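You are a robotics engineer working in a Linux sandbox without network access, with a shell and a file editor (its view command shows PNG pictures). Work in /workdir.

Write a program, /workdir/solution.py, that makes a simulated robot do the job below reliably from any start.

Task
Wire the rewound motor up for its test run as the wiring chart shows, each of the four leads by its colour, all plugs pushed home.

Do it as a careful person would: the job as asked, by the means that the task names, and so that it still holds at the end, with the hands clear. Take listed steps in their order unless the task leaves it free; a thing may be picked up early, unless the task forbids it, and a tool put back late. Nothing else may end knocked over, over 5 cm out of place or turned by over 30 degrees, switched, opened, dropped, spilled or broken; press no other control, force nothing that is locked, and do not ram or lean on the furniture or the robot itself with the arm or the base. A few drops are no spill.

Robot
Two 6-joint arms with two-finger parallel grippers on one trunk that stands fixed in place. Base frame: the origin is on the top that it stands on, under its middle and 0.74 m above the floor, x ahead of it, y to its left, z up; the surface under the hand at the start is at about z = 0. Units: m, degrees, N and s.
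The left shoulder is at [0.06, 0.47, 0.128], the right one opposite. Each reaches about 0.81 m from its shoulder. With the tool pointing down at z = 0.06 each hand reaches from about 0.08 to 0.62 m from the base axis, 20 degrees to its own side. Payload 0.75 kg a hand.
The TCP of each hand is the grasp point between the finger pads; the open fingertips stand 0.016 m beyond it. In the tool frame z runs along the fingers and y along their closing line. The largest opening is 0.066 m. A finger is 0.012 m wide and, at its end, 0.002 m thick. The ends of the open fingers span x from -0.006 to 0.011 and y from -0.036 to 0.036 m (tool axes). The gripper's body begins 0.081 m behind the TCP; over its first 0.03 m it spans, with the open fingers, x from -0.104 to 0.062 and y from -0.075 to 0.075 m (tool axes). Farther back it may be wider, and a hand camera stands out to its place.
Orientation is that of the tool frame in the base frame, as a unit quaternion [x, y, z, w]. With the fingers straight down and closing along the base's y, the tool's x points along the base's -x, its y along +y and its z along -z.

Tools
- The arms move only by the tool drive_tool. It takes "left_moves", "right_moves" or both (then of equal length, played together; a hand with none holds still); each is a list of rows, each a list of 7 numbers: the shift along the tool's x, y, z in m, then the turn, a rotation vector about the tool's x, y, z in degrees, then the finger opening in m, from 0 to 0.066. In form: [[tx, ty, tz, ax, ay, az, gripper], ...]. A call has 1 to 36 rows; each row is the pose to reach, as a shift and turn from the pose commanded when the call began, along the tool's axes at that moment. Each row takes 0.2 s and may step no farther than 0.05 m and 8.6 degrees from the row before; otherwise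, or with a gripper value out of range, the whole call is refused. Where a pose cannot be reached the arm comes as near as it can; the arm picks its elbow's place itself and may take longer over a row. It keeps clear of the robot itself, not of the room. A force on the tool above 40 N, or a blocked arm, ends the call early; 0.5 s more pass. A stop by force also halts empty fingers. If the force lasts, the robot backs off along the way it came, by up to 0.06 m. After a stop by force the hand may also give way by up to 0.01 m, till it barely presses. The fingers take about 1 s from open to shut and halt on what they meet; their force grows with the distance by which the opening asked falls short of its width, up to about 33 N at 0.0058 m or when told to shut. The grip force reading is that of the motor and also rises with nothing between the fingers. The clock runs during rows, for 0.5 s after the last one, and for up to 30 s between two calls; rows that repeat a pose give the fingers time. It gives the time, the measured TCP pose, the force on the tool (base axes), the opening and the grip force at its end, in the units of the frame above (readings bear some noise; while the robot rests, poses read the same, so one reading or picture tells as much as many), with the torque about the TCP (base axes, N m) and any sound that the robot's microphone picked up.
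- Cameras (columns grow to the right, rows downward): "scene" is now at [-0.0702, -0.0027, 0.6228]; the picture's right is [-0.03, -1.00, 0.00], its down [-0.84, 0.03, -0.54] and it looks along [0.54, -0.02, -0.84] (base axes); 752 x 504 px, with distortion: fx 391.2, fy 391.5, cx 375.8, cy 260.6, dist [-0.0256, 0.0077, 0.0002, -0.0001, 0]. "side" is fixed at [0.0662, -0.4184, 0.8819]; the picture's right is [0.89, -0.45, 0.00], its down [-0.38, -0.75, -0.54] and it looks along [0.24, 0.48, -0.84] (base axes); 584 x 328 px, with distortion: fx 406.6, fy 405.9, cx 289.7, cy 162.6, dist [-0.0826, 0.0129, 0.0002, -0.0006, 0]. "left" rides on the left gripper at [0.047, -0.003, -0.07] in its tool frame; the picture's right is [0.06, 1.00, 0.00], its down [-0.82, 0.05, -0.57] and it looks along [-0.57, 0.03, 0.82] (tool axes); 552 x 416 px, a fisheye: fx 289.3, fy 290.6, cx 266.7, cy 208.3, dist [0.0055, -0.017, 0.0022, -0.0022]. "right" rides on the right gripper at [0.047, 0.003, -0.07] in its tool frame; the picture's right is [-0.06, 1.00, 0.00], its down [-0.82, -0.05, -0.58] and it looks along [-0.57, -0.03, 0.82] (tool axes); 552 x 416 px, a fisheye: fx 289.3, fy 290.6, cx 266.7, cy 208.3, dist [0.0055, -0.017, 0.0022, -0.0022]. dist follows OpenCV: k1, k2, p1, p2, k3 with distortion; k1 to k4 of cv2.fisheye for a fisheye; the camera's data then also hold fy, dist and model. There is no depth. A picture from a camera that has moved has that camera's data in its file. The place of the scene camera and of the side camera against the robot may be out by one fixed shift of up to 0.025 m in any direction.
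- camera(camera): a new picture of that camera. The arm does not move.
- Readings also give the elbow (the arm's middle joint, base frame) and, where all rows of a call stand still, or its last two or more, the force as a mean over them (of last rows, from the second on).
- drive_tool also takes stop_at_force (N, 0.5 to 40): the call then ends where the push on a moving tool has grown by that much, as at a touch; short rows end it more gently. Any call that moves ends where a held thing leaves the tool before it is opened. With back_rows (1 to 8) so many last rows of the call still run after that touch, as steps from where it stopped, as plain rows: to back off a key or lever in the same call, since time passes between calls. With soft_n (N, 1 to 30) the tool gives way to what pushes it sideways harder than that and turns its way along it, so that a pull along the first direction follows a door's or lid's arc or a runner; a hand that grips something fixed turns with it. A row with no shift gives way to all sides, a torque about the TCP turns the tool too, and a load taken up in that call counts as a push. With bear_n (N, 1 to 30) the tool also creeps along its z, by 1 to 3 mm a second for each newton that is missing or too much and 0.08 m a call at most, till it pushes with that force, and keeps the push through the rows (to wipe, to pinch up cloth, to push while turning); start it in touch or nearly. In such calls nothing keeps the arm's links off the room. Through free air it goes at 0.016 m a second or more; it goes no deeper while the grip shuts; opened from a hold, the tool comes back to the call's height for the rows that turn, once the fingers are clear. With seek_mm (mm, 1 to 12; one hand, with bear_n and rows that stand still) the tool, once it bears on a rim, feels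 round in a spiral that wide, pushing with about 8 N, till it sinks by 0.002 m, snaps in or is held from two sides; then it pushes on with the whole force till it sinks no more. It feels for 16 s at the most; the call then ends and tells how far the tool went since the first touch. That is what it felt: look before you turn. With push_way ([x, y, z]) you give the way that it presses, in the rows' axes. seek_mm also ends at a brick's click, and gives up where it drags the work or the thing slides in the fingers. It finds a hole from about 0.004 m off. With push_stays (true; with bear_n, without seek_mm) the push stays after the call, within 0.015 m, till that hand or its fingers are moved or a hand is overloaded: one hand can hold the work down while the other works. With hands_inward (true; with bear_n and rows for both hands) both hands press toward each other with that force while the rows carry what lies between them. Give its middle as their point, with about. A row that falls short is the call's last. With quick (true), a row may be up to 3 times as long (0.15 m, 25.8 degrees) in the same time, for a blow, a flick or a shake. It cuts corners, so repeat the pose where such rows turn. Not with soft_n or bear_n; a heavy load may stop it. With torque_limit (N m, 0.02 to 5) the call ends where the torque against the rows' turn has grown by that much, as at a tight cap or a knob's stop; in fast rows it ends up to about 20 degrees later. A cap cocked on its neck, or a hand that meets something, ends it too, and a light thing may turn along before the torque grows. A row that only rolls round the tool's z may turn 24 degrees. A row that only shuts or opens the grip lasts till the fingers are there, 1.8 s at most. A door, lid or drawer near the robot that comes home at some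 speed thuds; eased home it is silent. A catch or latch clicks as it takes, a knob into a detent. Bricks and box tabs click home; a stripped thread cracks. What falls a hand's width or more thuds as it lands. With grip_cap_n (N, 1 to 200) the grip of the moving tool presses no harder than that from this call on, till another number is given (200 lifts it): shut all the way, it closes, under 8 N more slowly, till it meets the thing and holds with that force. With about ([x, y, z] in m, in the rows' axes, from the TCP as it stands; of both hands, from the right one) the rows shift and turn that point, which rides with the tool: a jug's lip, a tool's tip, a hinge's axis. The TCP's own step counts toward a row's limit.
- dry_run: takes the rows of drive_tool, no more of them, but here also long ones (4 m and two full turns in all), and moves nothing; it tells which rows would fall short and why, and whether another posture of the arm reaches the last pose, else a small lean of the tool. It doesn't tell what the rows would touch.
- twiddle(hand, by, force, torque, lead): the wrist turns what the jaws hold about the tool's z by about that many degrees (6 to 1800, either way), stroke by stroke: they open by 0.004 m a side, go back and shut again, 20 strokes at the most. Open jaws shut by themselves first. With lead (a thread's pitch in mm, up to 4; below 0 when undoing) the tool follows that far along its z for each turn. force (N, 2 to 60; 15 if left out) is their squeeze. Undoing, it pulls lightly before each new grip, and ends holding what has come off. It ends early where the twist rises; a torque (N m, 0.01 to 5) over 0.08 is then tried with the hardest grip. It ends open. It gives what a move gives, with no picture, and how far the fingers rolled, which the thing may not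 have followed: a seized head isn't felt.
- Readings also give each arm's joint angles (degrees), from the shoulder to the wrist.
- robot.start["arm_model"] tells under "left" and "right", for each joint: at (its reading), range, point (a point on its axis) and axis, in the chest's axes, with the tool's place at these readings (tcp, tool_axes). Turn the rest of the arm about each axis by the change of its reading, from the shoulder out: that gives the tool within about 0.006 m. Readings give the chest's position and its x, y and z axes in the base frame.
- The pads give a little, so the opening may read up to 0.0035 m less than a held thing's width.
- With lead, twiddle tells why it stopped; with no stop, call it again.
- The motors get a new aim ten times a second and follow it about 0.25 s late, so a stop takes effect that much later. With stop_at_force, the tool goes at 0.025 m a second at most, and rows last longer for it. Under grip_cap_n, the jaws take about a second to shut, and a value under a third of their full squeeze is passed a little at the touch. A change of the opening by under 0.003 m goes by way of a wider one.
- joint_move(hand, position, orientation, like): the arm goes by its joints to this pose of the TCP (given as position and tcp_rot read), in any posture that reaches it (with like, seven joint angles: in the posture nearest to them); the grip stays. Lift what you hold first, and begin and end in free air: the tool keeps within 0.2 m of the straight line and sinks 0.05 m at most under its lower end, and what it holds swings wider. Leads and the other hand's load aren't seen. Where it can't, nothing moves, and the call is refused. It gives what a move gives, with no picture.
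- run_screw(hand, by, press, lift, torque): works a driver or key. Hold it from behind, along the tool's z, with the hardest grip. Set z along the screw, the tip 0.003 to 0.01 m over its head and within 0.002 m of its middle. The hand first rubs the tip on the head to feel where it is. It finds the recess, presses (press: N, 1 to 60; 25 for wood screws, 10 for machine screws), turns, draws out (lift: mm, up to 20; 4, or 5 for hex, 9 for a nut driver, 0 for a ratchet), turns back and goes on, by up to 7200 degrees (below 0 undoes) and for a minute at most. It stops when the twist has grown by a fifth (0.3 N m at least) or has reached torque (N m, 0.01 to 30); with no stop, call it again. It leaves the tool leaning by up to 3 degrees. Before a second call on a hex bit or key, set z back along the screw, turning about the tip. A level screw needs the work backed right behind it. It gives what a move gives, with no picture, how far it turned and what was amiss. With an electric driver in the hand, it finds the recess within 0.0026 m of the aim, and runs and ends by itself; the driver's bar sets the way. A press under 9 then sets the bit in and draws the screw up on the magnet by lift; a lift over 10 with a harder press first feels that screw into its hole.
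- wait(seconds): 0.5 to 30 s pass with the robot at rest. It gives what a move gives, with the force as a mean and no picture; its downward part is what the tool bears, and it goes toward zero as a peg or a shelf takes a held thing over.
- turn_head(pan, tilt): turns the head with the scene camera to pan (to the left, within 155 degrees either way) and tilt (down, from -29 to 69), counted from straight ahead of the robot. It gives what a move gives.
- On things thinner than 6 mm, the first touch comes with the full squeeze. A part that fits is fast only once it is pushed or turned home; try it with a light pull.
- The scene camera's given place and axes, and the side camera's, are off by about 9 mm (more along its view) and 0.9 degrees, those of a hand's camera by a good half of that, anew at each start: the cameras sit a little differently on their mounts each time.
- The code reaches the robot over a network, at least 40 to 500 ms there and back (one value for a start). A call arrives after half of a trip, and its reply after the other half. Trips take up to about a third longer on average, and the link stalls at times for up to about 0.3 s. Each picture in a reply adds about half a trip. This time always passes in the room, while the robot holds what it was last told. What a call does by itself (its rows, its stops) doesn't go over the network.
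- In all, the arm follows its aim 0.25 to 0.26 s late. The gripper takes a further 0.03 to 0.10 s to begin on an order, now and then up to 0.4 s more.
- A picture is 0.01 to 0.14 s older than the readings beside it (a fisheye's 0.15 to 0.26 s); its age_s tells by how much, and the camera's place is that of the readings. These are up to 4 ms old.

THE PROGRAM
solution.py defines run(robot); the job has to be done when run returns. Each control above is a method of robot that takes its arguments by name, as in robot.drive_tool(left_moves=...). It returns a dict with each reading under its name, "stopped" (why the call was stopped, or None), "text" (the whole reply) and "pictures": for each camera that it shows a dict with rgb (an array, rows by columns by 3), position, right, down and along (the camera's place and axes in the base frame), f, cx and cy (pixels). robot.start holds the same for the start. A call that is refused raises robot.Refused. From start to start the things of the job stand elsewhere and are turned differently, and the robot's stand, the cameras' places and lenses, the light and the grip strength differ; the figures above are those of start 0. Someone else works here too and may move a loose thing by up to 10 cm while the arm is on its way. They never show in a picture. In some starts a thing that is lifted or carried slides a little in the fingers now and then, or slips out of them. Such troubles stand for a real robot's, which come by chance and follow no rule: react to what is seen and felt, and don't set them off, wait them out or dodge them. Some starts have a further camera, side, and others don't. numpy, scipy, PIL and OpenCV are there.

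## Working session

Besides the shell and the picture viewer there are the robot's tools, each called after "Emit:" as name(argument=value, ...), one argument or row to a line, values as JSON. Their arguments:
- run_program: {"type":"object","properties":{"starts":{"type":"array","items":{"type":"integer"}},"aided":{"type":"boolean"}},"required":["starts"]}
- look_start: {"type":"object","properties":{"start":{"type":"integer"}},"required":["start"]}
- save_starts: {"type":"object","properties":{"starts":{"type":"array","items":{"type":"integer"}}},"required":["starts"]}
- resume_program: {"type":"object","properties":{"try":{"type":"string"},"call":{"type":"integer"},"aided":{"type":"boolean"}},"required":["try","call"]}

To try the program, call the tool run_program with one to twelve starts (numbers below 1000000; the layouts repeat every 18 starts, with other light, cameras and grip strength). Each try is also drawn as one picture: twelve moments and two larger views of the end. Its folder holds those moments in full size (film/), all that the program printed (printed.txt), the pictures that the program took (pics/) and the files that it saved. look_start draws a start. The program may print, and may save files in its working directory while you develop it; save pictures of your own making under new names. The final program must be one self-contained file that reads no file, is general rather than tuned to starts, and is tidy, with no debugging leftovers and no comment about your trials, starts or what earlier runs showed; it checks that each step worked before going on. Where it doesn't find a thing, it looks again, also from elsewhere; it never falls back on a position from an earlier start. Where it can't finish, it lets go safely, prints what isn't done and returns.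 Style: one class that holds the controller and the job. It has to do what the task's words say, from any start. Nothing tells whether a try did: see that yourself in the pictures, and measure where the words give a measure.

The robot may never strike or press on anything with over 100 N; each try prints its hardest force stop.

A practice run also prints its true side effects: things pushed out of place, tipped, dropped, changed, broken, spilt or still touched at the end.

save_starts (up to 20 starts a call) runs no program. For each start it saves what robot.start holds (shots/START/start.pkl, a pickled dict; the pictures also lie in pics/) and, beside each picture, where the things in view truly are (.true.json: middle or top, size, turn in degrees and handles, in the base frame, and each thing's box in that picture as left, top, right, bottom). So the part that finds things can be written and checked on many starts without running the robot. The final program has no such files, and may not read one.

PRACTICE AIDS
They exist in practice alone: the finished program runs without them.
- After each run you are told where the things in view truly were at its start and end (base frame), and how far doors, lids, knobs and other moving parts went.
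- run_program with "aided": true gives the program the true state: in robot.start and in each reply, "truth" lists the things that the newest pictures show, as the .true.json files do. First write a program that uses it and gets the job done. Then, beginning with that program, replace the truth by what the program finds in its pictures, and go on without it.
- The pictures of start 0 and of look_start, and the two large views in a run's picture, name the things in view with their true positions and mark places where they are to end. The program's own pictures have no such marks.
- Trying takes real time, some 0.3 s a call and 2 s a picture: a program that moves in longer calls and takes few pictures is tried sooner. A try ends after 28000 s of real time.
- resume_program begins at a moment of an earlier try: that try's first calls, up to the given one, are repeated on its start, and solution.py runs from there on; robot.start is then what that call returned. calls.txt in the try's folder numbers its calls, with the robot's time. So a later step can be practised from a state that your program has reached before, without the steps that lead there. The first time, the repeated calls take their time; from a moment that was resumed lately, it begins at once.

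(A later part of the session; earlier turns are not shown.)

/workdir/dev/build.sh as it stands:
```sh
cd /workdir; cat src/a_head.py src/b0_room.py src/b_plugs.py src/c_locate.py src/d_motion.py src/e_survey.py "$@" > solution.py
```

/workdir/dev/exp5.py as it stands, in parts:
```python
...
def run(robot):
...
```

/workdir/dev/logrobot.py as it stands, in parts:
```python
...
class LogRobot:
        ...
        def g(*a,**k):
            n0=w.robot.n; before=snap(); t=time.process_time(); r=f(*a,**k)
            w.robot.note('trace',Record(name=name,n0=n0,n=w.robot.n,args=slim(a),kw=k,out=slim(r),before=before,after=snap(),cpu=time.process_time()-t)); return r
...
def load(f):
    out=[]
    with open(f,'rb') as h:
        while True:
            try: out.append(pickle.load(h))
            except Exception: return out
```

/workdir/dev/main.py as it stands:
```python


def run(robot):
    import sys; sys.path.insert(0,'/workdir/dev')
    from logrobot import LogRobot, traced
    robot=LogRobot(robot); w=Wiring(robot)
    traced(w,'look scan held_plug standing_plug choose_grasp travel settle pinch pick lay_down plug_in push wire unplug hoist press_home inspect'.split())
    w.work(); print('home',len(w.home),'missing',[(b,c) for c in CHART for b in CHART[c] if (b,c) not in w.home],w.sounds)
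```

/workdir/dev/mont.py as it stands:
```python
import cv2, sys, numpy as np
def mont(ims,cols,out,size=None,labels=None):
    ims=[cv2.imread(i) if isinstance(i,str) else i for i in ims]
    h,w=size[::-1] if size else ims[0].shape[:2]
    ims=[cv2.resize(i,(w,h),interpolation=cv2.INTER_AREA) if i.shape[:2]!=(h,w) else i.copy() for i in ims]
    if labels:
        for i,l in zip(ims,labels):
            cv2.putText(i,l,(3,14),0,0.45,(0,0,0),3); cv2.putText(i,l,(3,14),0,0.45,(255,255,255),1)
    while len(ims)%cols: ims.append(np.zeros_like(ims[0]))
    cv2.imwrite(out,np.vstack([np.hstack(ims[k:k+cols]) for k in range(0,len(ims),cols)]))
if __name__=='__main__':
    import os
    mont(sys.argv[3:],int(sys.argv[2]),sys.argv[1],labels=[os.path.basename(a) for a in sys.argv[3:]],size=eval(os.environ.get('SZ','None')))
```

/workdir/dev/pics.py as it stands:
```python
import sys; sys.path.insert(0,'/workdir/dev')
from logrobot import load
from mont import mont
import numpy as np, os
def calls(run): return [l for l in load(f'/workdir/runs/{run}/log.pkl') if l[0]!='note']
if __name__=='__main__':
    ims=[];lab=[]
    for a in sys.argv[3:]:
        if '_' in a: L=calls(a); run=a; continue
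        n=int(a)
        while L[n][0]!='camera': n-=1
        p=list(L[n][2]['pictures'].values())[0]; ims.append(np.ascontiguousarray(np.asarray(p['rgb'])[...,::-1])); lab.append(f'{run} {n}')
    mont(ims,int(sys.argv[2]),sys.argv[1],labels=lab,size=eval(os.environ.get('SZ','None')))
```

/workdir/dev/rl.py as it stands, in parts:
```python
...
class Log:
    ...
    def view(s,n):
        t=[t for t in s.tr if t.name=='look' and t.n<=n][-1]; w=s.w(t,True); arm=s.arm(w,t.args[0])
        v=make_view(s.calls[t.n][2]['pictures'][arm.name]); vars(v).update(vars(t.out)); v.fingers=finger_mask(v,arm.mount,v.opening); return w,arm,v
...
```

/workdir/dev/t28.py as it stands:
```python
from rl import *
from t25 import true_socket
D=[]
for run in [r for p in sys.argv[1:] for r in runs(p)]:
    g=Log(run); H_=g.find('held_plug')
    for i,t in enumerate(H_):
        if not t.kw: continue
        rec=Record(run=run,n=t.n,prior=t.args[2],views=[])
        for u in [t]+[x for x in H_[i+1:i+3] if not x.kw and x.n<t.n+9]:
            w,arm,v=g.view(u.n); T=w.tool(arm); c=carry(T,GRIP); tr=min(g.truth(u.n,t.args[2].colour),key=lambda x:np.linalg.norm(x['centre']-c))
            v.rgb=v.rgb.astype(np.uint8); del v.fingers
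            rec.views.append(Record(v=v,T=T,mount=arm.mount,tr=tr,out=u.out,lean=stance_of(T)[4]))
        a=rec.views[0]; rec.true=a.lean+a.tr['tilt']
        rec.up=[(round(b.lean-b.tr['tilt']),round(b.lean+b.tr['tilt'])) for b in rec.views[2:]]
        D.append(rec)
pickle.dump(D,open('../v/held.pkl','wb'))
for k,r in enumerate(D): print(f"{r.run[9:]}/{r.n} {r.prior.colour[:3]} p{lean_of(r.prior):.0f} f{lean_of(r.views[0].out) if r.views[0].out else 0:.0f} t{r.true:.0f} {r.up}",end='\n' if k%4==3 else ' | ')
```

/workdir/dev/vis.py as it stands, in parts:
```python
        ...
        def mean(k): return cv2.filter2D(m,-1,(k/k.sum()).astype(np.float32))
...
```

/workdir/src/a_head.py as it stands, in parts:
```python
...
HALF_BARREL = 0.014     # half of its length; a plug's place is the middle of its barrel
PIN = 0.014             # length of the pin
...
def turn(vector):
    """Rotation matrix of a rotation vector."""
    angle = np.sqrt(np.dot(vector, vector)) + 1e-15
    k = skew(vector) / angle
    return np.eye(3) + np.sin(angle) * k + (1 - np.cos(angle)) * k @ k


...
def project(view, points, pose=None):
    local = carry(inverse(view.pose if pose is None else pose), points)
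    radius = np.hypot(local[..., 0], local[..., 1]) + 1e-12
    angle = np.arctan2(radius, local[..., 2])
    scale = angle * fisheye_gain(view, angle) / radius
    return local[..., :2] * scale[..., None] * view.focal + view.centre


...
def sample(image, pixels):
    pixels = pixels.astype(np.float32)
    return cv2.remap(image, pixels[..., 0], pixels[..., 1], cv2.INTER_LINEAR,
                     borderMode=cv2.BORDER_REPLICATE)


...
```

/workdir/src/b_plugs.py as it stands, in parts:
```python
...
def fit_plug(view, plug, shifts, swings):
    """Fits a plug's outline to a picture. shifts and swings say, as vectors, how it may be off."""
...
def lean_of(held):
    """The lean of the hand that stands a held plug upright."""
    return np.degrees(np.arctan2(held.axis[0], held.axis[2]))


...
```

View /workdir/start0/pics/000_scene.png

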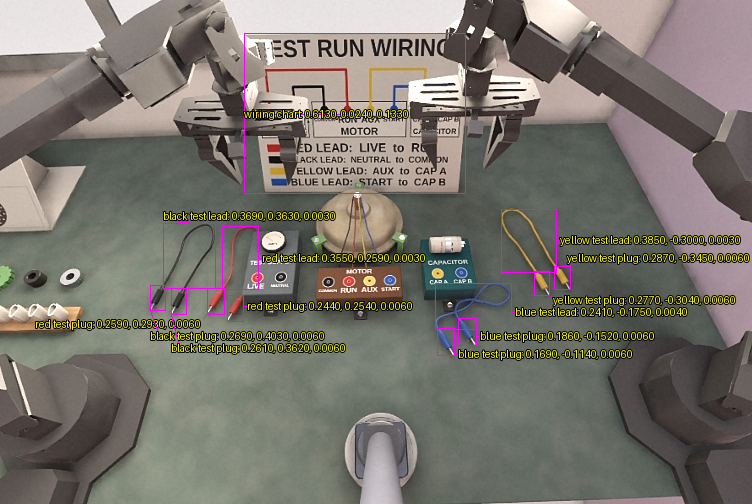

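```bash
cd /workdir/dev; python3 notes.py 010_start0 -b | cut -c1-200; python3 notes.py 010_start19 -b | cut -c1-200
```

```text
# 010_start0
29 pinch True [264.  292.    6.  -20.6 -25.  -10. ] off[-0.2  0.8  0.6] w10.6
31 held_plug [ 2.4 -0.  12.4] l63.1 a0 -> [ 2.1  0.1 13.3] l63.7 a11
41 push False aim[-0.1  0.5 -0.9] went[  6.1   0.8 -20.3]
42 standing_plug ('supply', 'red') None
48 lay_down from 43 None
61 pinch True [166. 301.   6. -75. -35.   0.] off[ 0.4 -0.2  0.2] w10.3
63 held_plug [ 3.2 -0.  12.6] l55.8 a0 -> [ 3.2  0.2 12.5] l49.9 a11
66 held_plug [ 3.2  0.2 12.5] l49.9 a11 -> None
70 push True aim[ 0.1  0.6 -0.1] went[ -2.2  -0.6 -14.2]
72 wire ('supply', 'red') True ===
84 pinch True [185.  248.    5.    1.5 -25.    0. ] off[ 0.7 -0.4  0.6] w10.3
86 held_plug [ 3.5  0.  12.7] l62.5 a0 -> [ 3.1  0.3 11.9] l49.5 a9
99 push False aim[ 0.3 -0.4 -0.2] went[ 5.4  1.  -1.6]
100 standing_plug ('motor', 'red') None
106 lay_down from 101 None
109 choose_grasp None
111 choose_grasp None
113 choose_grasp None
119 choose_grasp None
131 pinch True [202.  191.    6.   -2.7 -25.   10. ] off[ 2.  -2.1  1.3] w10.6
133 held_plug [ 4.3  0.  14.3] l63.6 a0 -> [ 2.7  0.1 12. ] l61.9 a11
140 push False aim[0.4 0.2 1.1] went[ 0.1 -0.3 -8.8]
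141 standing_plug ('motor', 'red') 3.7
143 wire ('motor', 'red') True ===
156 pinch True [266.  361.    6.  -11.6 -35.    0. ] off[-0.1  0.  -0.2] w10.3
158 held_plug [ 3.1  0.  11.9] l53.4 a0 -> [ 3.1  0.  12. ] l53.9 a11
163 held_plug [ 3.2  0.1 12.1] l54.0 a10 -> None
167 push False aim[ 0.6 -0.1  0.4] went[-0.6  0.5 -3.7]
168 standing_plug ('supply', 'black') None
174 lay_down from 169 None
176 choose_grasp None
180 choose_grasp None
187 choose_grasp None
189 choose_grasp None
193 choose_grasp None
197 choose_grasp None
201 choose_grasp None
201 wire ('supply', 'black') False ===
205 choose_grasp None
217 pinch True [260.  340.    6.   -0.3 -35.    0. ] off[ 0.2 -3.1  4.7] w10.6
219 held_plug [ 0.6  0.  16.1] l54.4 a0 -> [ 1.5  0.2 18.7] l44.3 a9
223 lay_down from 219 None
229 choose_grasp None
233 choose_grasp None
237 choose_grasp None
241 choose_grasp None
241 wire ('motor', 'black') False ===
255 pinch True [ 279.  -304.     5.    13.3  -35.     0. ] off[ 0.4 -0.1 -0.5] w10.3
257 held_plug [ 3.7  0.  12. ] l53.7 a0 -> [ 3.9 -0.  11.4] l53.2 a11
265 push False aim[-0.   0.2 -0.3] went[ 0.5 -0.1 -6.2]
266 standing_plug ('capacitor', 'yellow') 3.6
268 wire ('capacitor', 'yellow') True ===
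280 pinch True [ 289.  -306.     4.    61.1  -20.     0. ] off[-0.3 -0.5  0.4] w10.3
282 held_plug [ 2.4  0.  12. ] l69.3 a0 -> [ 2.1 -0.2 12.7] l69.2 a10
290 push True aim[ 0.1  0.6 -0.2] went[  1.5  -0.2 -13.8]
292 wire ('motor', 'yellow') True ===
304 pinch True [ 171.  -112.     5.    23.3  -30.     0. ] off[-0.5  0.1 -0.5] w10.3
306 held_plug [ 3.  -0.  11.4] l58.6 a0 -> [ 3.  -0.1 11.8] l58.7 a9
317 push True aim[-0.1  0.1 -0.6] went[  0.1  -1.  -13.6]
319 wire ('capacitor', 'blue') True ===
332 pinch True [ 198.  -166.     6.     9.1    0.     0. ] off[ 0.1 -0.4 -0.8] w10.6
334 held_plug [ 3.1  0.  10.7] l85.9 a0 -> [ 3.3 -0.1 10. ] l76.1 a9
342 push True aim[ 0.3  0.4 -0.4] went[ 0.2  0.2 -6.5]
344 wire ('motor', 'blue') True ===
# 010_start19
30 pinch True [323. 272.   6. -22. -35.   0.] off[ 1.6 -1.7  0. ] w10.3
32 held_plug [ 4.8  0.  13.4] l52.9 a0 -> [ 4.5 -0.  13.8] l54.4 a11
45 push False aim[1.5 1.1 1.2] went[ 0.4 -1.7 -3.6]
46 standing_plug ('supply', 'red') None
52 lay_down from 47 None
63 pinch True [292. 225.   6.  25. -30. -10.] off[ 0.1 -0.   0.6] w10.6
65 held_plug [ 2.9  0.  12.6] l58.7 a0 -> [ 2.9 -0.1 13.4] l59.8 a11
72 push True aim[0.2 0.4 1.2] went[ 0.  -0.3 -6.1]
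74 wire ('supply', 'red') True ===
86 pinch True [263.  298.    6.   10.2 -35.    0. ] off[-1.3 -1.4 -0.5] w10.8
88 held_plug [ 2.2  0.  10.9] l52.4 a0 -> [ 3.  -0.  11.1] l51.1 a11
96 push True aim[-0.2 -0.  -0.5] went[-0.4  0.1 -6.2]
98 wire ('motor', 'red') True ===
110 pinch True [227. 249.   5. -16. -30.   0.] off[ 0.2 -1.1 -0.1] w10.3
112 held_plug [ 3.6  0.  12.3] l59.8 a0 -> [ 3.  -0.  13.2] l59.5 a11
120 push True aim[ 0.3 -0.4 -0.2] went[ 0.3  0.1 -6.9]
122 wire ('supply', 'black') True ===
134 pinch True [212.  201.    5.  -17.4   0.    0. ] off[-0.4  0.2 -0.6] w10.8
136 held_plug [ 2.6 -0.  10.9] l90.7 a0 -> [ 1.7  0.1 12.6] l84.2 a7
140 lay_down from 136 None
152 pinch True [268.  278.    6.  -34.1 -30.    0. ] off[-0.5  0.5 -0.9] w10.6
154 held_plug [ 3.  -0.  10.9] l60.4 a0 -> [ 1.1 -0.1 11.1] l64.9 a11
165 push False aim[ 0.1  0.1 -0.7] went[ 2.6 -1.4 -2.1]
166 standing_plug ('motor', 'black') None
172 lay_down from 167 None
185 pinch True [273.  286.    5.  -38.4 -30.    0. ] off[ 1.5 -2.  -0.3] w10.3
187 held_plug [ 5.3  0.  13. ] l59.7 a0 -> None
191 lay_down from 187 None
202 pinch True [275. 284.   6. -40. -30.   0.] off[-0.6  0.2 -0.6] w10.6
204 held_plug [ 2.9  0.  11.2] l58.4 a0 -> [-3.7 -0.   9. ] l56.7 a11
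208 lay_down from 204 None
210 choose_grasp None
212 choose_grasp None
214 choose_grasp None
216 choose_grasp None
218 choose_grasp None
220 choose_grasp None
222 choose_grasp None
222 wire ('motor', 'black') False ===
234 pinch True [ 261.  -348.     6.   -11.2  -35.     0. ] off[-0.1  0.5  0.1] w10.3
236 held_plug [ 2.9 -0.  12.1] l53.1 a0 -> [ 3.2 -0.1 11. ] l52.2 a11
245 push False aim[-0.4 -0.2 -0.6] went[ 1.6 -4.3 -9.6]
246 standing_plug ('capacitor', 'yellow') 5.2
248 wire ('capacitor', 'yellow') True ===
260 pinch True [ 258.  -342.     6.    52.7  -15.     0. ] off[-2.   1.3 -0.7] w10.6
262 held_plug [ 3.1 -0.  11. ] l74.8 a0 -> [ 2.   0.  11.6] l83.6 a11
267 lay_down from 262 None
278 pinch True [ 338.  -328.     5.    49.4  -30.     0. ] off[ 0.5  0.8 -0.3] w10.6
280 held_plug [ 4.1 -0.  12.3] l58.4 a0 -> [ 4.1 -0.1 12.3] l58.8 a11
289 push True aim[0.4 0.5 0.4] went[ -1.7  -3.6 -14.5]
291 wire ('motor', 'yellow') True ===
302 pinch True [ 163.  -245.     6.   -16.8  -35.     0. ] off[-0.1  0.2 -0.6] w10.3
304 held_plug [ 3.3 -0.  11.5] l55.0 a0 -> [ 4.   0.  10.7] l53.3 a11
312 push True aim[ 0.5  0.2 -0. ] went[ -2.1   0.1 -10.3]
314 wire ('capacitor', 'blue') True ===
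325 pinch True [ 196. -275.    6.    5.  -35.    0.] off[-0.5  0.7  0.2] w10.6
327 held_plug [ 2.6 -0.  12.1] l53.1 a0 -> [ 2.8  0.1 11.6] l51.9 a11
335 push True aim[-0.  -0.2  0. ] went[-0.8  0.1 -8.8]
337 wire ('motor', 'blue') True ===
```

```bash
cd /workdir/dev; python3 notes.py 010_start0 168 241 | cut -c1-220; cd ..; python3 dev/pics.py v/a.png 3 010_start0 176 180 187 205 215 219
```

```text
# 010_start0
168 standing_plug ('supply', 'black') None
174 lay_down from 169 None
176 choose_grasp None
178 scan bla[259.2 340.5   5.8] y1 d0 s0.54 a0.89
178 choose_grasp [260.2 340.5   5.3   0.5 -35.    0. ] o26 cpu0.0
180 choose_grasp None
182 scan bla[248.3 311.2   6. ] y58 d-0 s0.83 a0.60
182 choose_grasp [248.8 312.1   5.5  57.9 -35.    0. ] o26 cpu0.0
184 scan bla[257.7 340.1   5.7] y0 d1 s0.66 a0.83
184 choose_grasp [258.7 340.1   5.2   0.1 -35.    0. ] o26 cpu0.0
187 choose_grasp None
189 choose_grasp None
191 scan bla[258.8 340.5   5.9] y1 d-0 s0.63 a0.94
191 choose_grasp [259.8 340.5   5.4   0.6 -35.    0. ] o26 cpu0.0
193 choose_grasp None
195 scan bla[249.  311.4   5.9] y52 d0 s0.75 a0.77 | bla[258.3 339.5   6.1] y-2 d1 s0.63 a0.77
195 choose_grasp [249.6 312.2   5.4  52.2 -30.    0. ] o26 cpu0.1
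197 scan bla[258.  340.3   5.8] y1 d1 s0.65 a0.77
197 choose_grasp None
199 scan bla[245.1 306.4   6.1] y54 d-0 s0.82 a0.57 | bla[258.2 340.    6.1] y-1 d1 s0.62 a0.86
199 choose_grasp [245.7 307.2   5.6  54.3 -35.    0. ] o26 cpu0.0
201 choose_grasp None
201 wire ('supply', 'black') False ===
203 scan bla[258.1 340.    6.1] y-0 d1 s0.55 a0.83
203 choose_grasp [259.1 339.9   5.6  -0.5 -35.    0. ] o26 cpu0.0
205 choose_grasp None
207 scan bla[249.  311.6   5.9] y52 d0 s0.66 a0.74 | bla[258.2 340.    6.1] y-1 d1 s0.61 a0.86
207 choose_grasp [249.7 312.4   5.4  52.1 -30.    0. ] o26 cpu0.1
209 scan bla[257.7 340.1   6. ] y1 d1 s0.61 a0.80
209 choose_grasp [258.7 340.1   5.5   1.  -35.    0. ] o26 cpu0.0
211 scan bla[258.6 339.7   6. ] y-0 d1 s0.75 a0.69
211 choose_grasp [259.6 339.7   5.5  -0.3 -35.    0. ] o26 cpu0.0
217 pinch True [260.  340.    6.   -0.3 -35.    0. ] off[ 0.2 -3.1  4.7] w10.6
219 held_plug [ 0.6  0.  16.1] l54.4 a0 -> [ 1.5  0.2 18.7] l44.3 a9
223 lay_down from 219 None
225 scan bla[245.7 307.3   5.8] y53 d0 s0.80 a0.80 | bla[261.7 339.8   5.9] y-5 d0 s0.57 a0.86
225 choose_grasp [246.4 308.1   5.3  52.6 -35.    0. ] o26 cpu0.0
227 scan bla[261.5 340.1   5.7] y-3 d1 s0.74 a0.69
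227 choose_grasp [262.5 340.1   5.2  -3.4 -35.    0. ] o26 cpu0.0
229 choose_grasp None
231 scan bla[246.1 307.6   5.8] y53 d1 s0.73 a0.86 | bla[262.  340.2   6. ] y-4 d2 s0.66 a0.83
231 choose_grasp [246.7 308.4   5.3  52.6 -35.    0. ] o26 cpu0.0
233 scan bla[261.9 339.7   6.5] y-3 d1 s0.77 a0.80
233 choose_grasp None
235 scan bla[245.6 307.3   5.8] y53 d0 s0.72 a0.91 | bla[261.7 340.2   6. ] y-3 d0 s0.70 a0.91
235 choose_grasp [246.2 308.1   5.3  52.6 -35.    0. ] o26 cpu0.0
237 scan bla[261.8 340.1   6.1] y-3 d1 s0.70 a0.74
237 choose_grasp None
239 scan bla[245.6 307.5   5.7] y52 d1 s0.71 a0.91 | bla[261.6 340.3   6. ] y-3 d1 s0.71 a0.80
239 choose_grasp [246.2 308.3   5.2  52.3 -35.    0. ] o26 cpu0.0
241 choose_grasp None
241 wire ('motor', 'black') False ===
```

View /workdir/v/a.png

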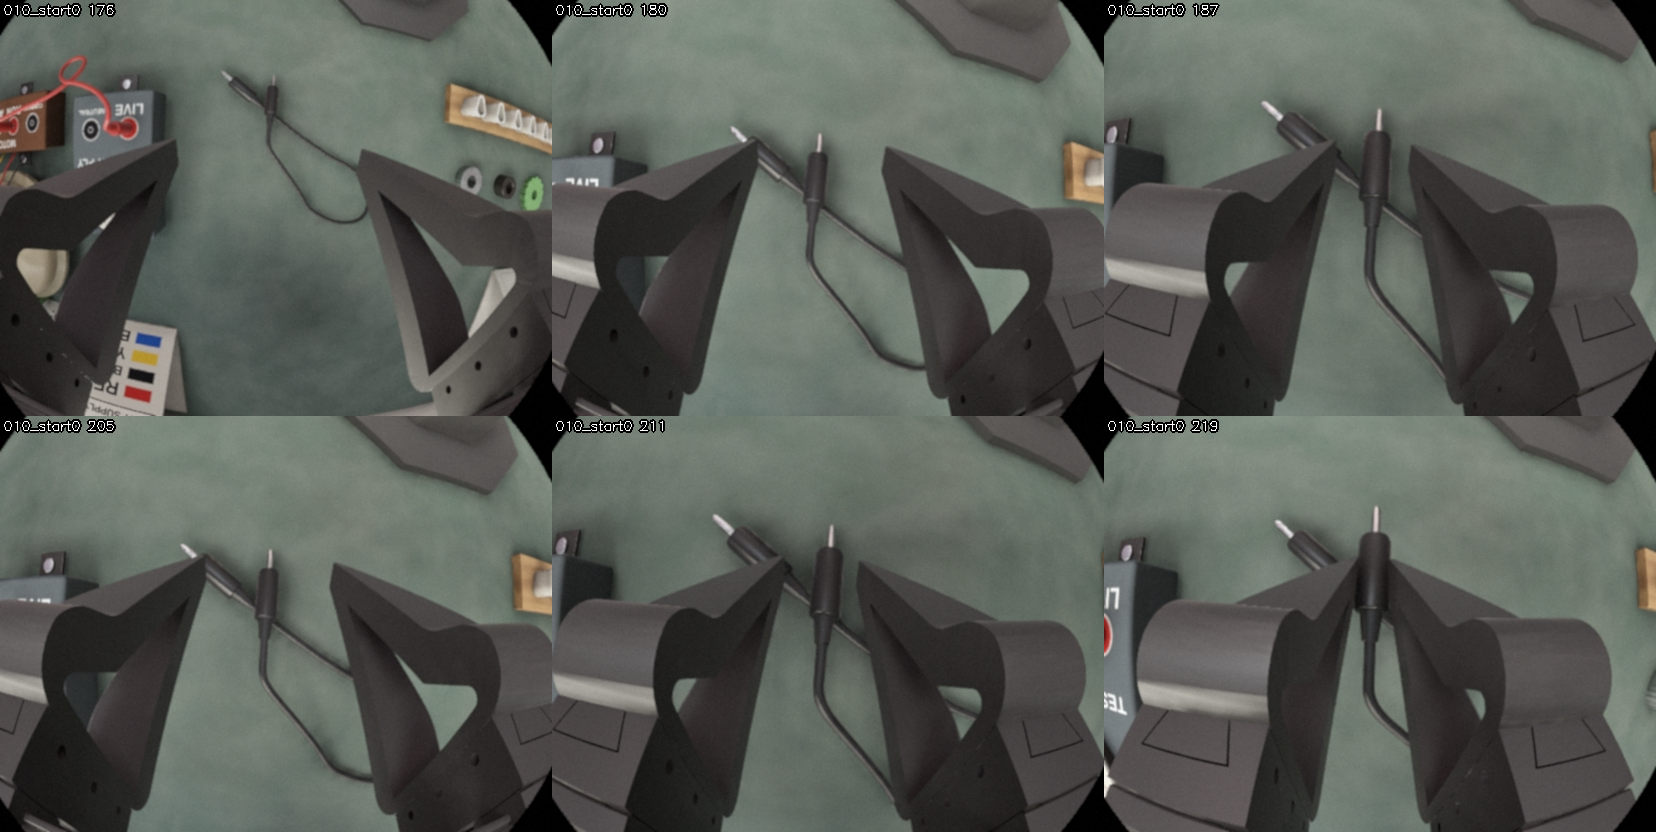

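```bash
cd /workdir; sh dev/build.sh src/f_job.py dev/main.py; cd dev; python3 t28.py 009 010; cat mont.py
```

```text
0/31 red p63 f64 t65 [(58, 70)] | 0/63 red p56 f50 t55 [(42, 58)] | 0/86 red p63 f50 t49 [(50, 50)] | 0/133 red p64 f62 t64 [(60, 64)]
0/158 bla p53 f54 t55 [(52, 56)] | 0/219 bla p54 f44 t44 [] | 0/257 yel p54 f53 t55 [(52, 56)] | 0/282 yel p69 f69 t70 [(67, 71)]
0/306 blu p59 f59 t60 [(56, 60)] | 0/334 blu p86 f76 t75 [(75, 77)] | 5/31 red p55 f53 t55 [(50, 56)] | 5/62 red p59 f48 t54 [(42, 54)]
5/93 red p54 f49 t55 [(42, 56)] | 5/126 red p59 f56 t50 [(53, 59)] | 5/150 red p65 f59 t66 [(52, 66)] | 5/178 bla p53 f53 t55 [(50, 56)]
5/202 bla p59 f48 t44 [(44, 52)] | 5/234 bla p63 f43 t48 [(37, 49)] | 5/261 yel p56 f55 t55 [(56, 56)] | 5/287 yel p75 f74 t75 [(72, 76)]
5/314 blu p74 f65 t76 [(54, 76)] | 5/344 blu p53 f53 t55 [(48, 58)] | 5/377 blu p59 f64 t65 [(59, 69)] | 5/412 blu p53 f54 t56 [(52, 56)]
16/32 red p59 f60 t61 [(59, 61)] | 16/62 red p86 f80 t77 [(78, 82)] | 16/92 bla p53 f54 t55 [(52, 56)] | 16/124 bla p56 f54 t55 [(52, 56)]
16/153 bla p58 f60 t62 [(58, 62)] | 16/184 bla p54 f54 t55 [(54, 56)] | 16/211 yel p59 f59 t60 [(57, 61)] | 16/240 yel p53 f54 t55 [(53, 55)]
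16/263 blu p55 f53 t55 [(51, 55)] | 16/296 blu p64 f63 t64 [(61, 65)] | 16/328 blu p55 f47 t47 [(44, 48)] | 16/352 blu p70 f70 t70 [(67, 71)]
19/32 red p53 f54 t56 [(54, 56)] | 19/65 red p59 f60 t61 [(58, 62)] | 19/88 red p52 f51 t53 [(49, 53)] | 19/112 bla p60 f59 t60 [(58, 60)]
19/136 bla p91 f84 t90 [] | 19/154 bla p60 f65 t67 [(63, 67)] | 19/187 bla p60 f0 t60 [] | 19/204 bla p58 f57 t58 []
19/236 yel p53 f52 t55 [(49, 55)] | 19/262 yel p75 f84 t67 [] | 19/280 yel p58 f59 t61 [(57, 61)] | 19/304 blu p55 f53 t55 [(50, 56)]
19/327 blu p53 f52 t55 [(49, 55)] | 20/31 red p55 f54 t55 [(53, 55)] | 20/54 red p55 f46 t46 [(42, 50)] | 20/89 bla p76 f71 t75 [(66, 76)]
20/119 bla p55 f55 t56 [(53, 57)] | 20/149 bla p54 f53 t55 [(50, 56)] | 20/181 bla p55 f52 t53 [(50, 54)] | 20/209 bla p57 f54 t45 [(45, 65)]
20/232 yel p55 f61 t56 [(56, 68)] | 20/263 yel p55 f58 t43 [(44, 72)] | 20/291 yel p73 f73 t74 [(71, 75)] | 20/321 yel p55 f54 t56 [(53, 57)]
20/346 yel p60 f68 t69 [(66, 70)] | 20/370 blu p59 f59 t60 [(57, 61)] | 20/399 blu p62 f68 t69 [(66, 70)] | 20/423 blu p58 f58 t60 [(55, 61)]
22/32 red p54 f54 t55 [(53, 55)] | 22/65 red p54 f54 t55 [(51, 55)] | 22/89 red p87 f67 t68 [(65, 69)] | 22/119 red p55 f54 t55 [(52, 56)]
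22/152 red p54 f55 t56 [(53, 57)] | 22/177 bla p55 f49 t55 [(42, 56)] | 22/205 bla p63 f45 t44 [(45, 45)] | 22/229 yel p53 f54 t55 [(52, 56)]
22/253 yel p70 f70 t70 [(70, 70)] | 22/278 blu p59 f59 t60 [(57, 61)] | 22/306 blu p92 f87 t90 [] | 22/325 blu p75 f55 t59 [(50, 60)]
import cv2, sys, numpy as np
def mont(ims,cols,out,size=None,labels=None):
    ims=[cv2.imread(i) if isinstance(i,str) else i for i in ims]
    h,w=size[::-1] if size else ims[0].shape[:2]
    ims=[cv2.resize(i,(w,h),interpolation=cv2.INTER_AREA) if i.shape[:2]!=(h,w) else i.copy() for i in ims]
    if labels:
        for i,l in zip(ims,labels):
            cv2.putText(i,l,(3,14),0,0.45,(0,0,0),3); cv2.putText(i,l,(3,14),0,0.45,(255,255,255),1)
    while len(ims)%cols: ims.append(np.zeros_like(ims[0]))
    cv2.imwrite(out,np.vstack([np.hstack(ims[k:k+cols]) for k in range(0,len(ims),cols)]))
if __name__=='__main__':
    import os
    mont(sys.argv[3:],int(sys.argv[2]),sys.argv[1],labels=[os.path.basename(a) for a in sys.argv[3:]],size=eval(os.environ.get('SZ','None')))
```

```bash
cd /workdir/dev; cat > t29.py <<'E'
from rl import *
D=pickle.load(open('../v/held.pkl','rb'))
def crop(b,fit=None,k=3):
    v=b.v; c=project(v,np.array([.003,0,.012]),b.mount).round().astype(int); x0,y0=c[0]-35,c[1]-115
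    im=cv2.resize(np.ascontiguousarray(v.rgb[y0:y0+230,x0:x0+70,::-1]),None,fx=k,fy=k,interpolation=cv2.INTER_CUBIC)
    if fit:
        for p,a in zip(fit.pixels,fit.agree): cv2.circle(im,tuple(((p-[x0,y0]+.5)*k).astype(int).tolist()),1,(0,255,0) if a else (255,0,255),-1)
    return im
if __name__=='__main__':
    ims=[];lab=[]
    for a in sys.argv[2:]:
        r=[r for r in D if f"{r.run[9:]}/{r.n}"==a][0]; b=r.views[int(sys.argv[1])]; ims.append(crop(b,b.out)); lab.append(f"{a} f{lean_of(b.out) if b.out else 0:.0f} t{r.true:.0f}")
    mont(ims,8,'../v/a.png',labels=lab)
E
python3 t29.py 0 0/63 5/62 5/93 5/150 5/314 22/177 20/209 20/263 19/262 19/187 19/204 20/232 5/126 0/31 0/158 0/257
```

```text
(no output)
```

View /workdir/v/a.png

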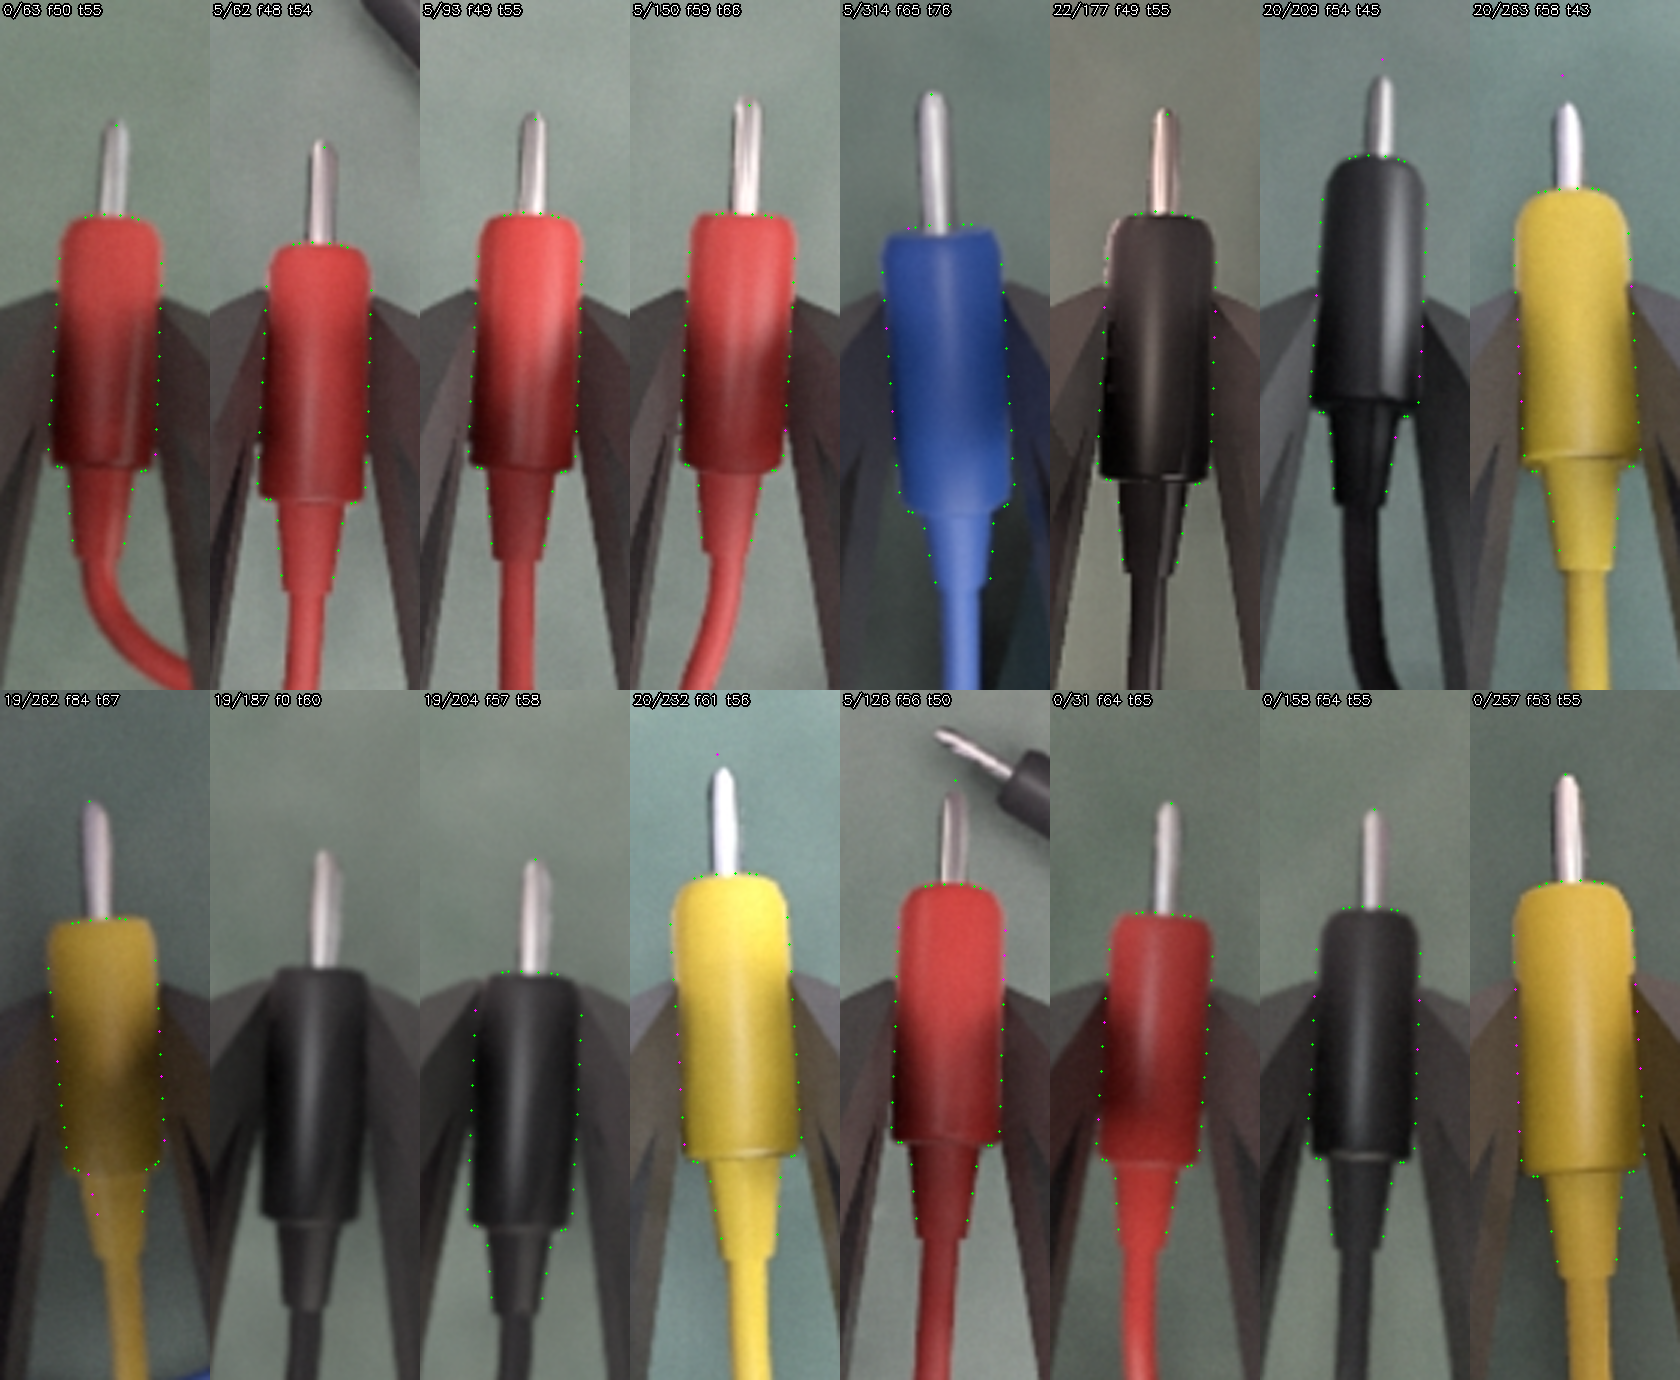

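```bash
cd /workdir/dev; python3 - <<'E'
from t29 import *
ims=[];lab=[]
for a in '0/63 5/93 5/314 22/177 20/209 20/263 0/158 0/257'.split():
    r=[r for r in D if f"{r.run[9:]}/{r.n}"==a][0]
    for k in (1,2):
        b=r.views[k]; ims.append(crop(b,None,2)); lab.append(f"{a}")
mont(ims,8,'../v/a.png',labels=lab)
E
```

```text
(no output)
```

View /workdir/v/a.png

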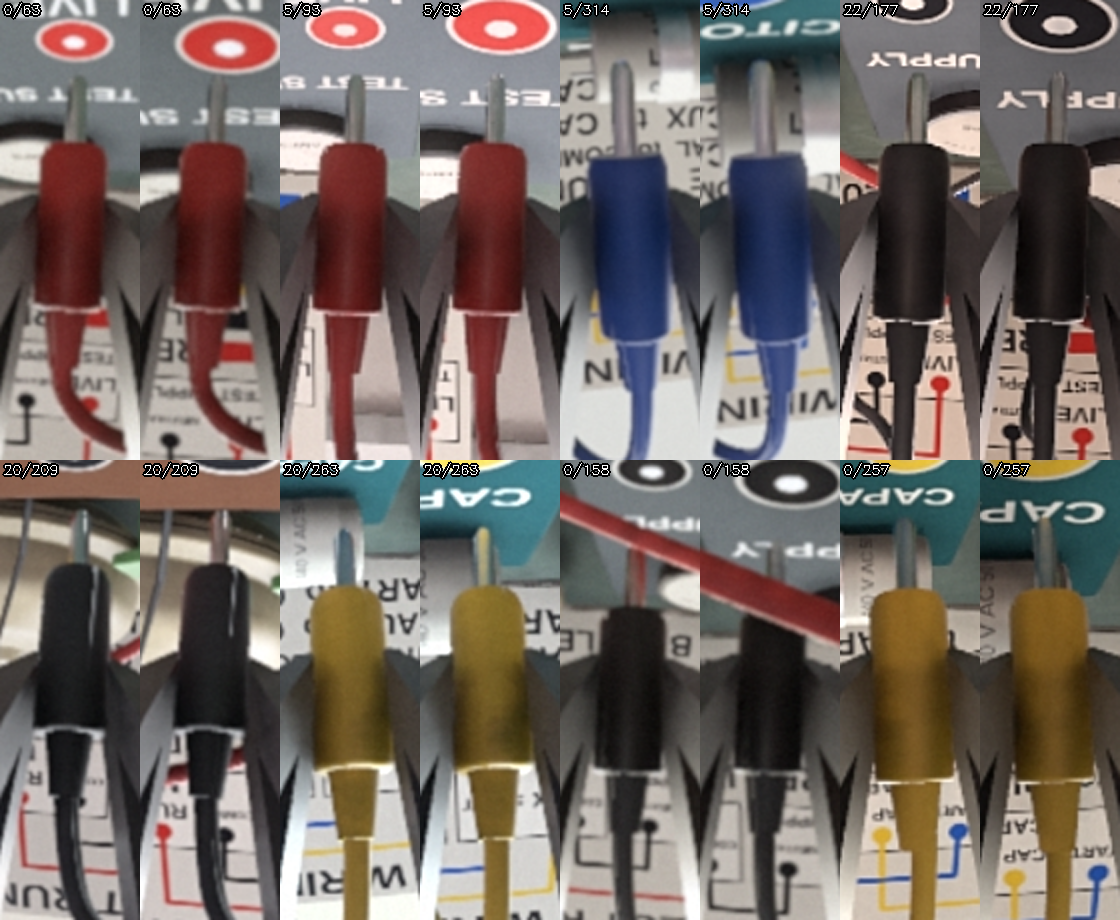

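```bash
cd /workdir/dev; cat > t30.py <<'E'
from rl import *
D=pickle.load(open('../v/held.pkl','rb'))
SIDEWAYS=np.array([0.,1,0])
def pin_end(view, plug, share=.4):
    lengths = np.arange(0.004, 0.022, 0.0001)
    points = (plug.place + (HALF_BARREL + lengths)[:, None, None] * plug.axis + np.linspace(-0.0045, 0.0045, 31)[:, None] * SIDEWAYS)
    strip = sample(view.rgb, project(view, points))
    ground = np.linspace(strip[:, :4].mean(1), strip[:, -4:].mean(1), 31, axis=1)
    shows = np.linalg.norm(strip - ground, axis=-1)[:, 8:-8].mean(1)
    low,high=np.percentile(shows[100:],15),np.median(shows[:60])
    for _ in range(2):
        end=np.argmax(np.cumsum(np.clip((shows-low)/(high-low+1e-6),0,2*share)-share))
        high=min(np.median(shows[max(0,end-30):max(1,end-10)]),CAP)
    return lengths[end],high/low
def est(v,plug,share):
    normal=np.cross(plug.axis,SIDEWAYS)
    def fit(g): 
        normal=np.cross(g.axis,SIDEWAYS)
        return fit_plug(v,g,[0.003 * g.axis, 0.0005 * SIDEWAYS, 0.001 * normal],[0.02*normal])
    fits=[fit(Record(colour=plug.colour,score=-100*abs(s),place=plug.place+s*plug.axis,axis=plug.axis)) for s in (0,.003,-.003,.006,-.006,.009,-.009)]
    best=max(fits, key=lambda fit: fit.score + fit.agree[-11:].sum() + 0.3 * fit.agree.sum())
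    for k in range(4):
        L,c=pin_end(v,best,share)
        eye=v.pose[:3,3]; sight=best.place+(HALF_BARREL+PIN)*best.axis-eye
        best.axis=turn(SIDEWAYS*(L-PINL)/.011)@best.axis
        best=fit(best)
    return best,c
CAP=float(sys.argv[1]); PINL=float(sys.argv[3])*1e-3
E=[]
for k,r in enumerate(D):
    b=r.views[0]; v=Record(**{**vars(b.v),'pose':b.mount}); v.rgb=v.rgb.astype(np.float32)
    f,c=est(v,r.prior,float(sys.argv[2])); l=lean_of(f); a=r.views[0]
    t=r.true
    t2=a.lean+180-a.tr['tilt']
    E.append(l-t)
    if abs(l-t)>2.5: print(f"{r.run[9:]}/{r.n} {r.prior.colour[:3]} p{lean_of(r.prior):.0f} f{l:.0f} t{t:.0f}/{t2:.0f} {r.up} c{c:.1f} a{f.agree[-11:].sum()}")
E=np.array(E); print(np.percentile(E,[0,5,25,50,75,95,100]))
E
python3 t30.py 30 .4 13.6
```

```text
0/86 red p63 f54 t49/81 [(50, 50)] c17.6 a8
0/219 bla p54 f50 t44/66 [] c14.7 a8
0/282 yel p69 f74 t70/70 [(67, 71)] c17.8 a8
0/334 blu p86 f110 t75/105 [(75, 77)] c13.4 a3
5/126 red p59 f110 t50/70 [(53, 59)] c0.9 a5
5/287 yel p75 f91 t75/75 [(72, 76)] c23.3 a9
5/314 blu p74 f92 t76/74 [(54, 76)] c9.2 a7
5/377 blu p59 f68 t65/45 [(59, 69)] c21.1 a10
16/32 red p59 f64 t61/59 [(59, 61)] c12.0 a10
16/184 bla p54 f57 t55/55 [(54, 56)] c25.6 a10
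16/240 yel p53 f58 t55/55 [(53, 55)] c19.9 a8
16/328 blu p55 f65 t47/63 [(44, 48)] c27.3 a10
19/32 red p53 f60 t56/54 [(54, 56)] c17.6 a10
19/65 red p59 f89 t61/59 [(58, 62)] c1.8 a10
19/112 bla p60 f65 t60/60 [(58, 60)] c22.6 a10
19/154 bla p60 f72 t67/53 [(63, 67)] c18.8 a10
19/262 yel p75 f76 t67/83 [] c18.2 a9
20/89 bla p76 f98 t75/75 [(66, 76)] c17.4 a6
20/119 bla p55 f59 t56/54 [(53, 57)] c18.4 a10
20/149 bla p54 f58 t55/55 [(50, 56)] c21.3 a10
20/181 bla p55 f55 t53/57 [(50, 54)] c19.1 a10
20/291 yel p73 f93 t74/76 [(71, 75)] c14.8 a10
20/346 yel p60 f72 t69/51 [(66, 70)] c8.5 a9
20/370 blu p59 f63 t60/60 [(57, 61)] c11.8 a10
20/399 blu p62 f77 t69/51 [(66, 70)] c13.7 a10
22/65 red p54 f57 t55/55 [(51, 55)] c17.9 a10
22/89 red p87 f101 t68/112 [(65, 69)] c19.8 a7
22/253 yel p70 f86 t70/70 [(70, 70)] c17.2 a9
22/278 blu p59 f63 t60/60 [(57, 61)] c24.0 a10
22/306 blu p92 f84 t90/90 [] c18.7 a8
[-6.2 -0.7  0.9  2.2  3.6 23.6 60.4]
```

```bash
cd /workdir/dev; cat > t31.py <<'E'
from rl import *
D=pickle.load(open('../v/held.pkl','rb'))
SIDEWAYS=np.array([0.,1,0])
def profile(view,plug):
    lengths = np.arange(0.004, 0.022, 0.0001)
    points = (plug.place + (HALF_BARREL + lengths)[:, None, None] * plug.axis + np.linspace(-0.0045, 0.0045, 31)[:, None] * SIDEWAYS)
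    strip = sample(view.rgb, project(view, points))
    ground = np.linspace(strip[:, :4].mean(1), strip[:, -4:].mean(1), 31, axis=1)
    return lengths,np.linalg.norm(strip - ground, axis=-1)[:, 8:-8].mean(1)
def pin_end(view, plug, share=.4,CAP=30):
    lengths,shows=profile(view,plug)
    low,high=np.percentile(shows[100:],15),np.median(shows[:60])
    for _ in range(2):
        end=np.argmax(np.cumsum(np.clip((shows-low)/(high-low+1e-6),0,2*share)-share))
        high=min(np.median(shows[max(0,end-30):max(1,end-10)]),CAP)
    return lengths[end]
def est(v,plug,lean):
    axis=np.array([np.sin(np.radians(lean)),0,np.cos(np.radians(lean))])
    def fit(g): 
        normal=np.cross(g.axis,SIDEWAYS)
        return fit_plug(v,g,[0.003 * g.axis, 0.0005 * SIDEWAYS, 0.001 * normal],[0.02*normal])
    fits=[fit(Record(colour=plug.colour,score=-100*abs(s),place=plug.place+s*axis,axis=axis)) for s in (0,.003,-.003,.006,-.006,.009,-.009)]
    return max(fits, key=lambda fit: fit.score + fit.agree[-11:].sum() + 0.3 * fit.agree.sum())
if __name__=='__main__':
  R=[]
  for k,r in enumerate(D):
    b=r.views[0]; v=Record(**{**vars(b.v),'pose':b.mount}); v.rgb=v.rgb.astype(np.float32)
    if (r.run,r.n)==('010_start19',262): r.true=83
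    f=est(v,r.prior,r.true); f2=est(v,r.prior,r.true+6); f3=est(v,r.prior,r.true-6)
    R.append([r.true,(pin_end(v,f3)-pin_end(v,f2))/12*1e4]+[pin_end(v,f,s,c)*1e3 for s,c in((.4,30),(.5,30),(.3,100),(.5,100),(.5,15))]+[k,'rbyu'.index(r.prior.colour[0] if r.prior.colour!='blue' else 'u')])
  R=np.array(sorted(R)); 
  for a in np.array_split(R,9): print(a[:,0].mean().round(),'sens',np.median(a[:,1]).round(2),np.median(a[:,2:7],0),'|',a[:,4],a[:,8].astype(int))
  print(np.percentile(R[:,2:7],[10,50,90],axis=0)*10)
E
python3 t31.py
```

```text
46.0 sens 2.42 [14.1 14.1 14.1 13.9 14.3] | [13.5 14.1 14.5 14.  13.6 14.  17.7 14.1 14.6] [2 1 1 1 1 0 3 1 0]
54.0 sens 2.08 [14.  13.9 13.8 13.5 14.1] | [10.4 13.9 13.8 13.8 13.2 14.  14.  13.6 13.8] [0 1 0 0 3 1 2 2 1]
55.0 sens 1.92 [14.  13.9 13.9 13.6 14. ] | [14.  13.6 13.9 13.9 13.9 13.7 13.8 13.6 13.9] [2 2 1 0 1 2 3 1 0]
55.0 sens 2.08 [14.  13.9 13.8 13.6 14. ] | [14.1 13.7 13.8 13.8 13.9 13.9 13.8 13.4 13.5] [3 0 0 0 0 1 1 0 3]
57.0 sens 1.88 [13.9 13.8 13.7 13.2 14.1] | [13.9 13.4 13.7 13.9 13.7 13.4 13.7 13.5] [3 2 0 1 0 2 1 3]
60.0 sens 1.75 [14.  13.9 13.8 13.5 14.2] | [13.9 14.  14.  13.7 13.7 13.9 13.4 13.7] [3 3 1 3 3 1 2 2]
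64.0 sens 1.79 [14.1 14.  13.9 13.7 14.2] | [13.8 14.  13.9 13.9 13.7 14.2 13.9 13.4] [0 0 1 3 0 3 0 0]
70.0 sens 1.25 [14.3 14.2 14.1 13.8 14.4] | [13.8 14.3 14.1 14.1 14.  14.  13.9 14.3] [1 0 3 2 2 2 3 2]
80.0 sens -0.25 [14.3 14.3 14.1 13.8 14.4] | [14.  14.6 14.1 14.3 15.  13.6 13.2 13.2] [2 3 1 3 0 2 1 3]
[[136.5 136.  134.  130.  138. ]
 [140.  140.  139.  136.  142. ]
 [145.  144.5 142.5 140.5 145.5]]
```

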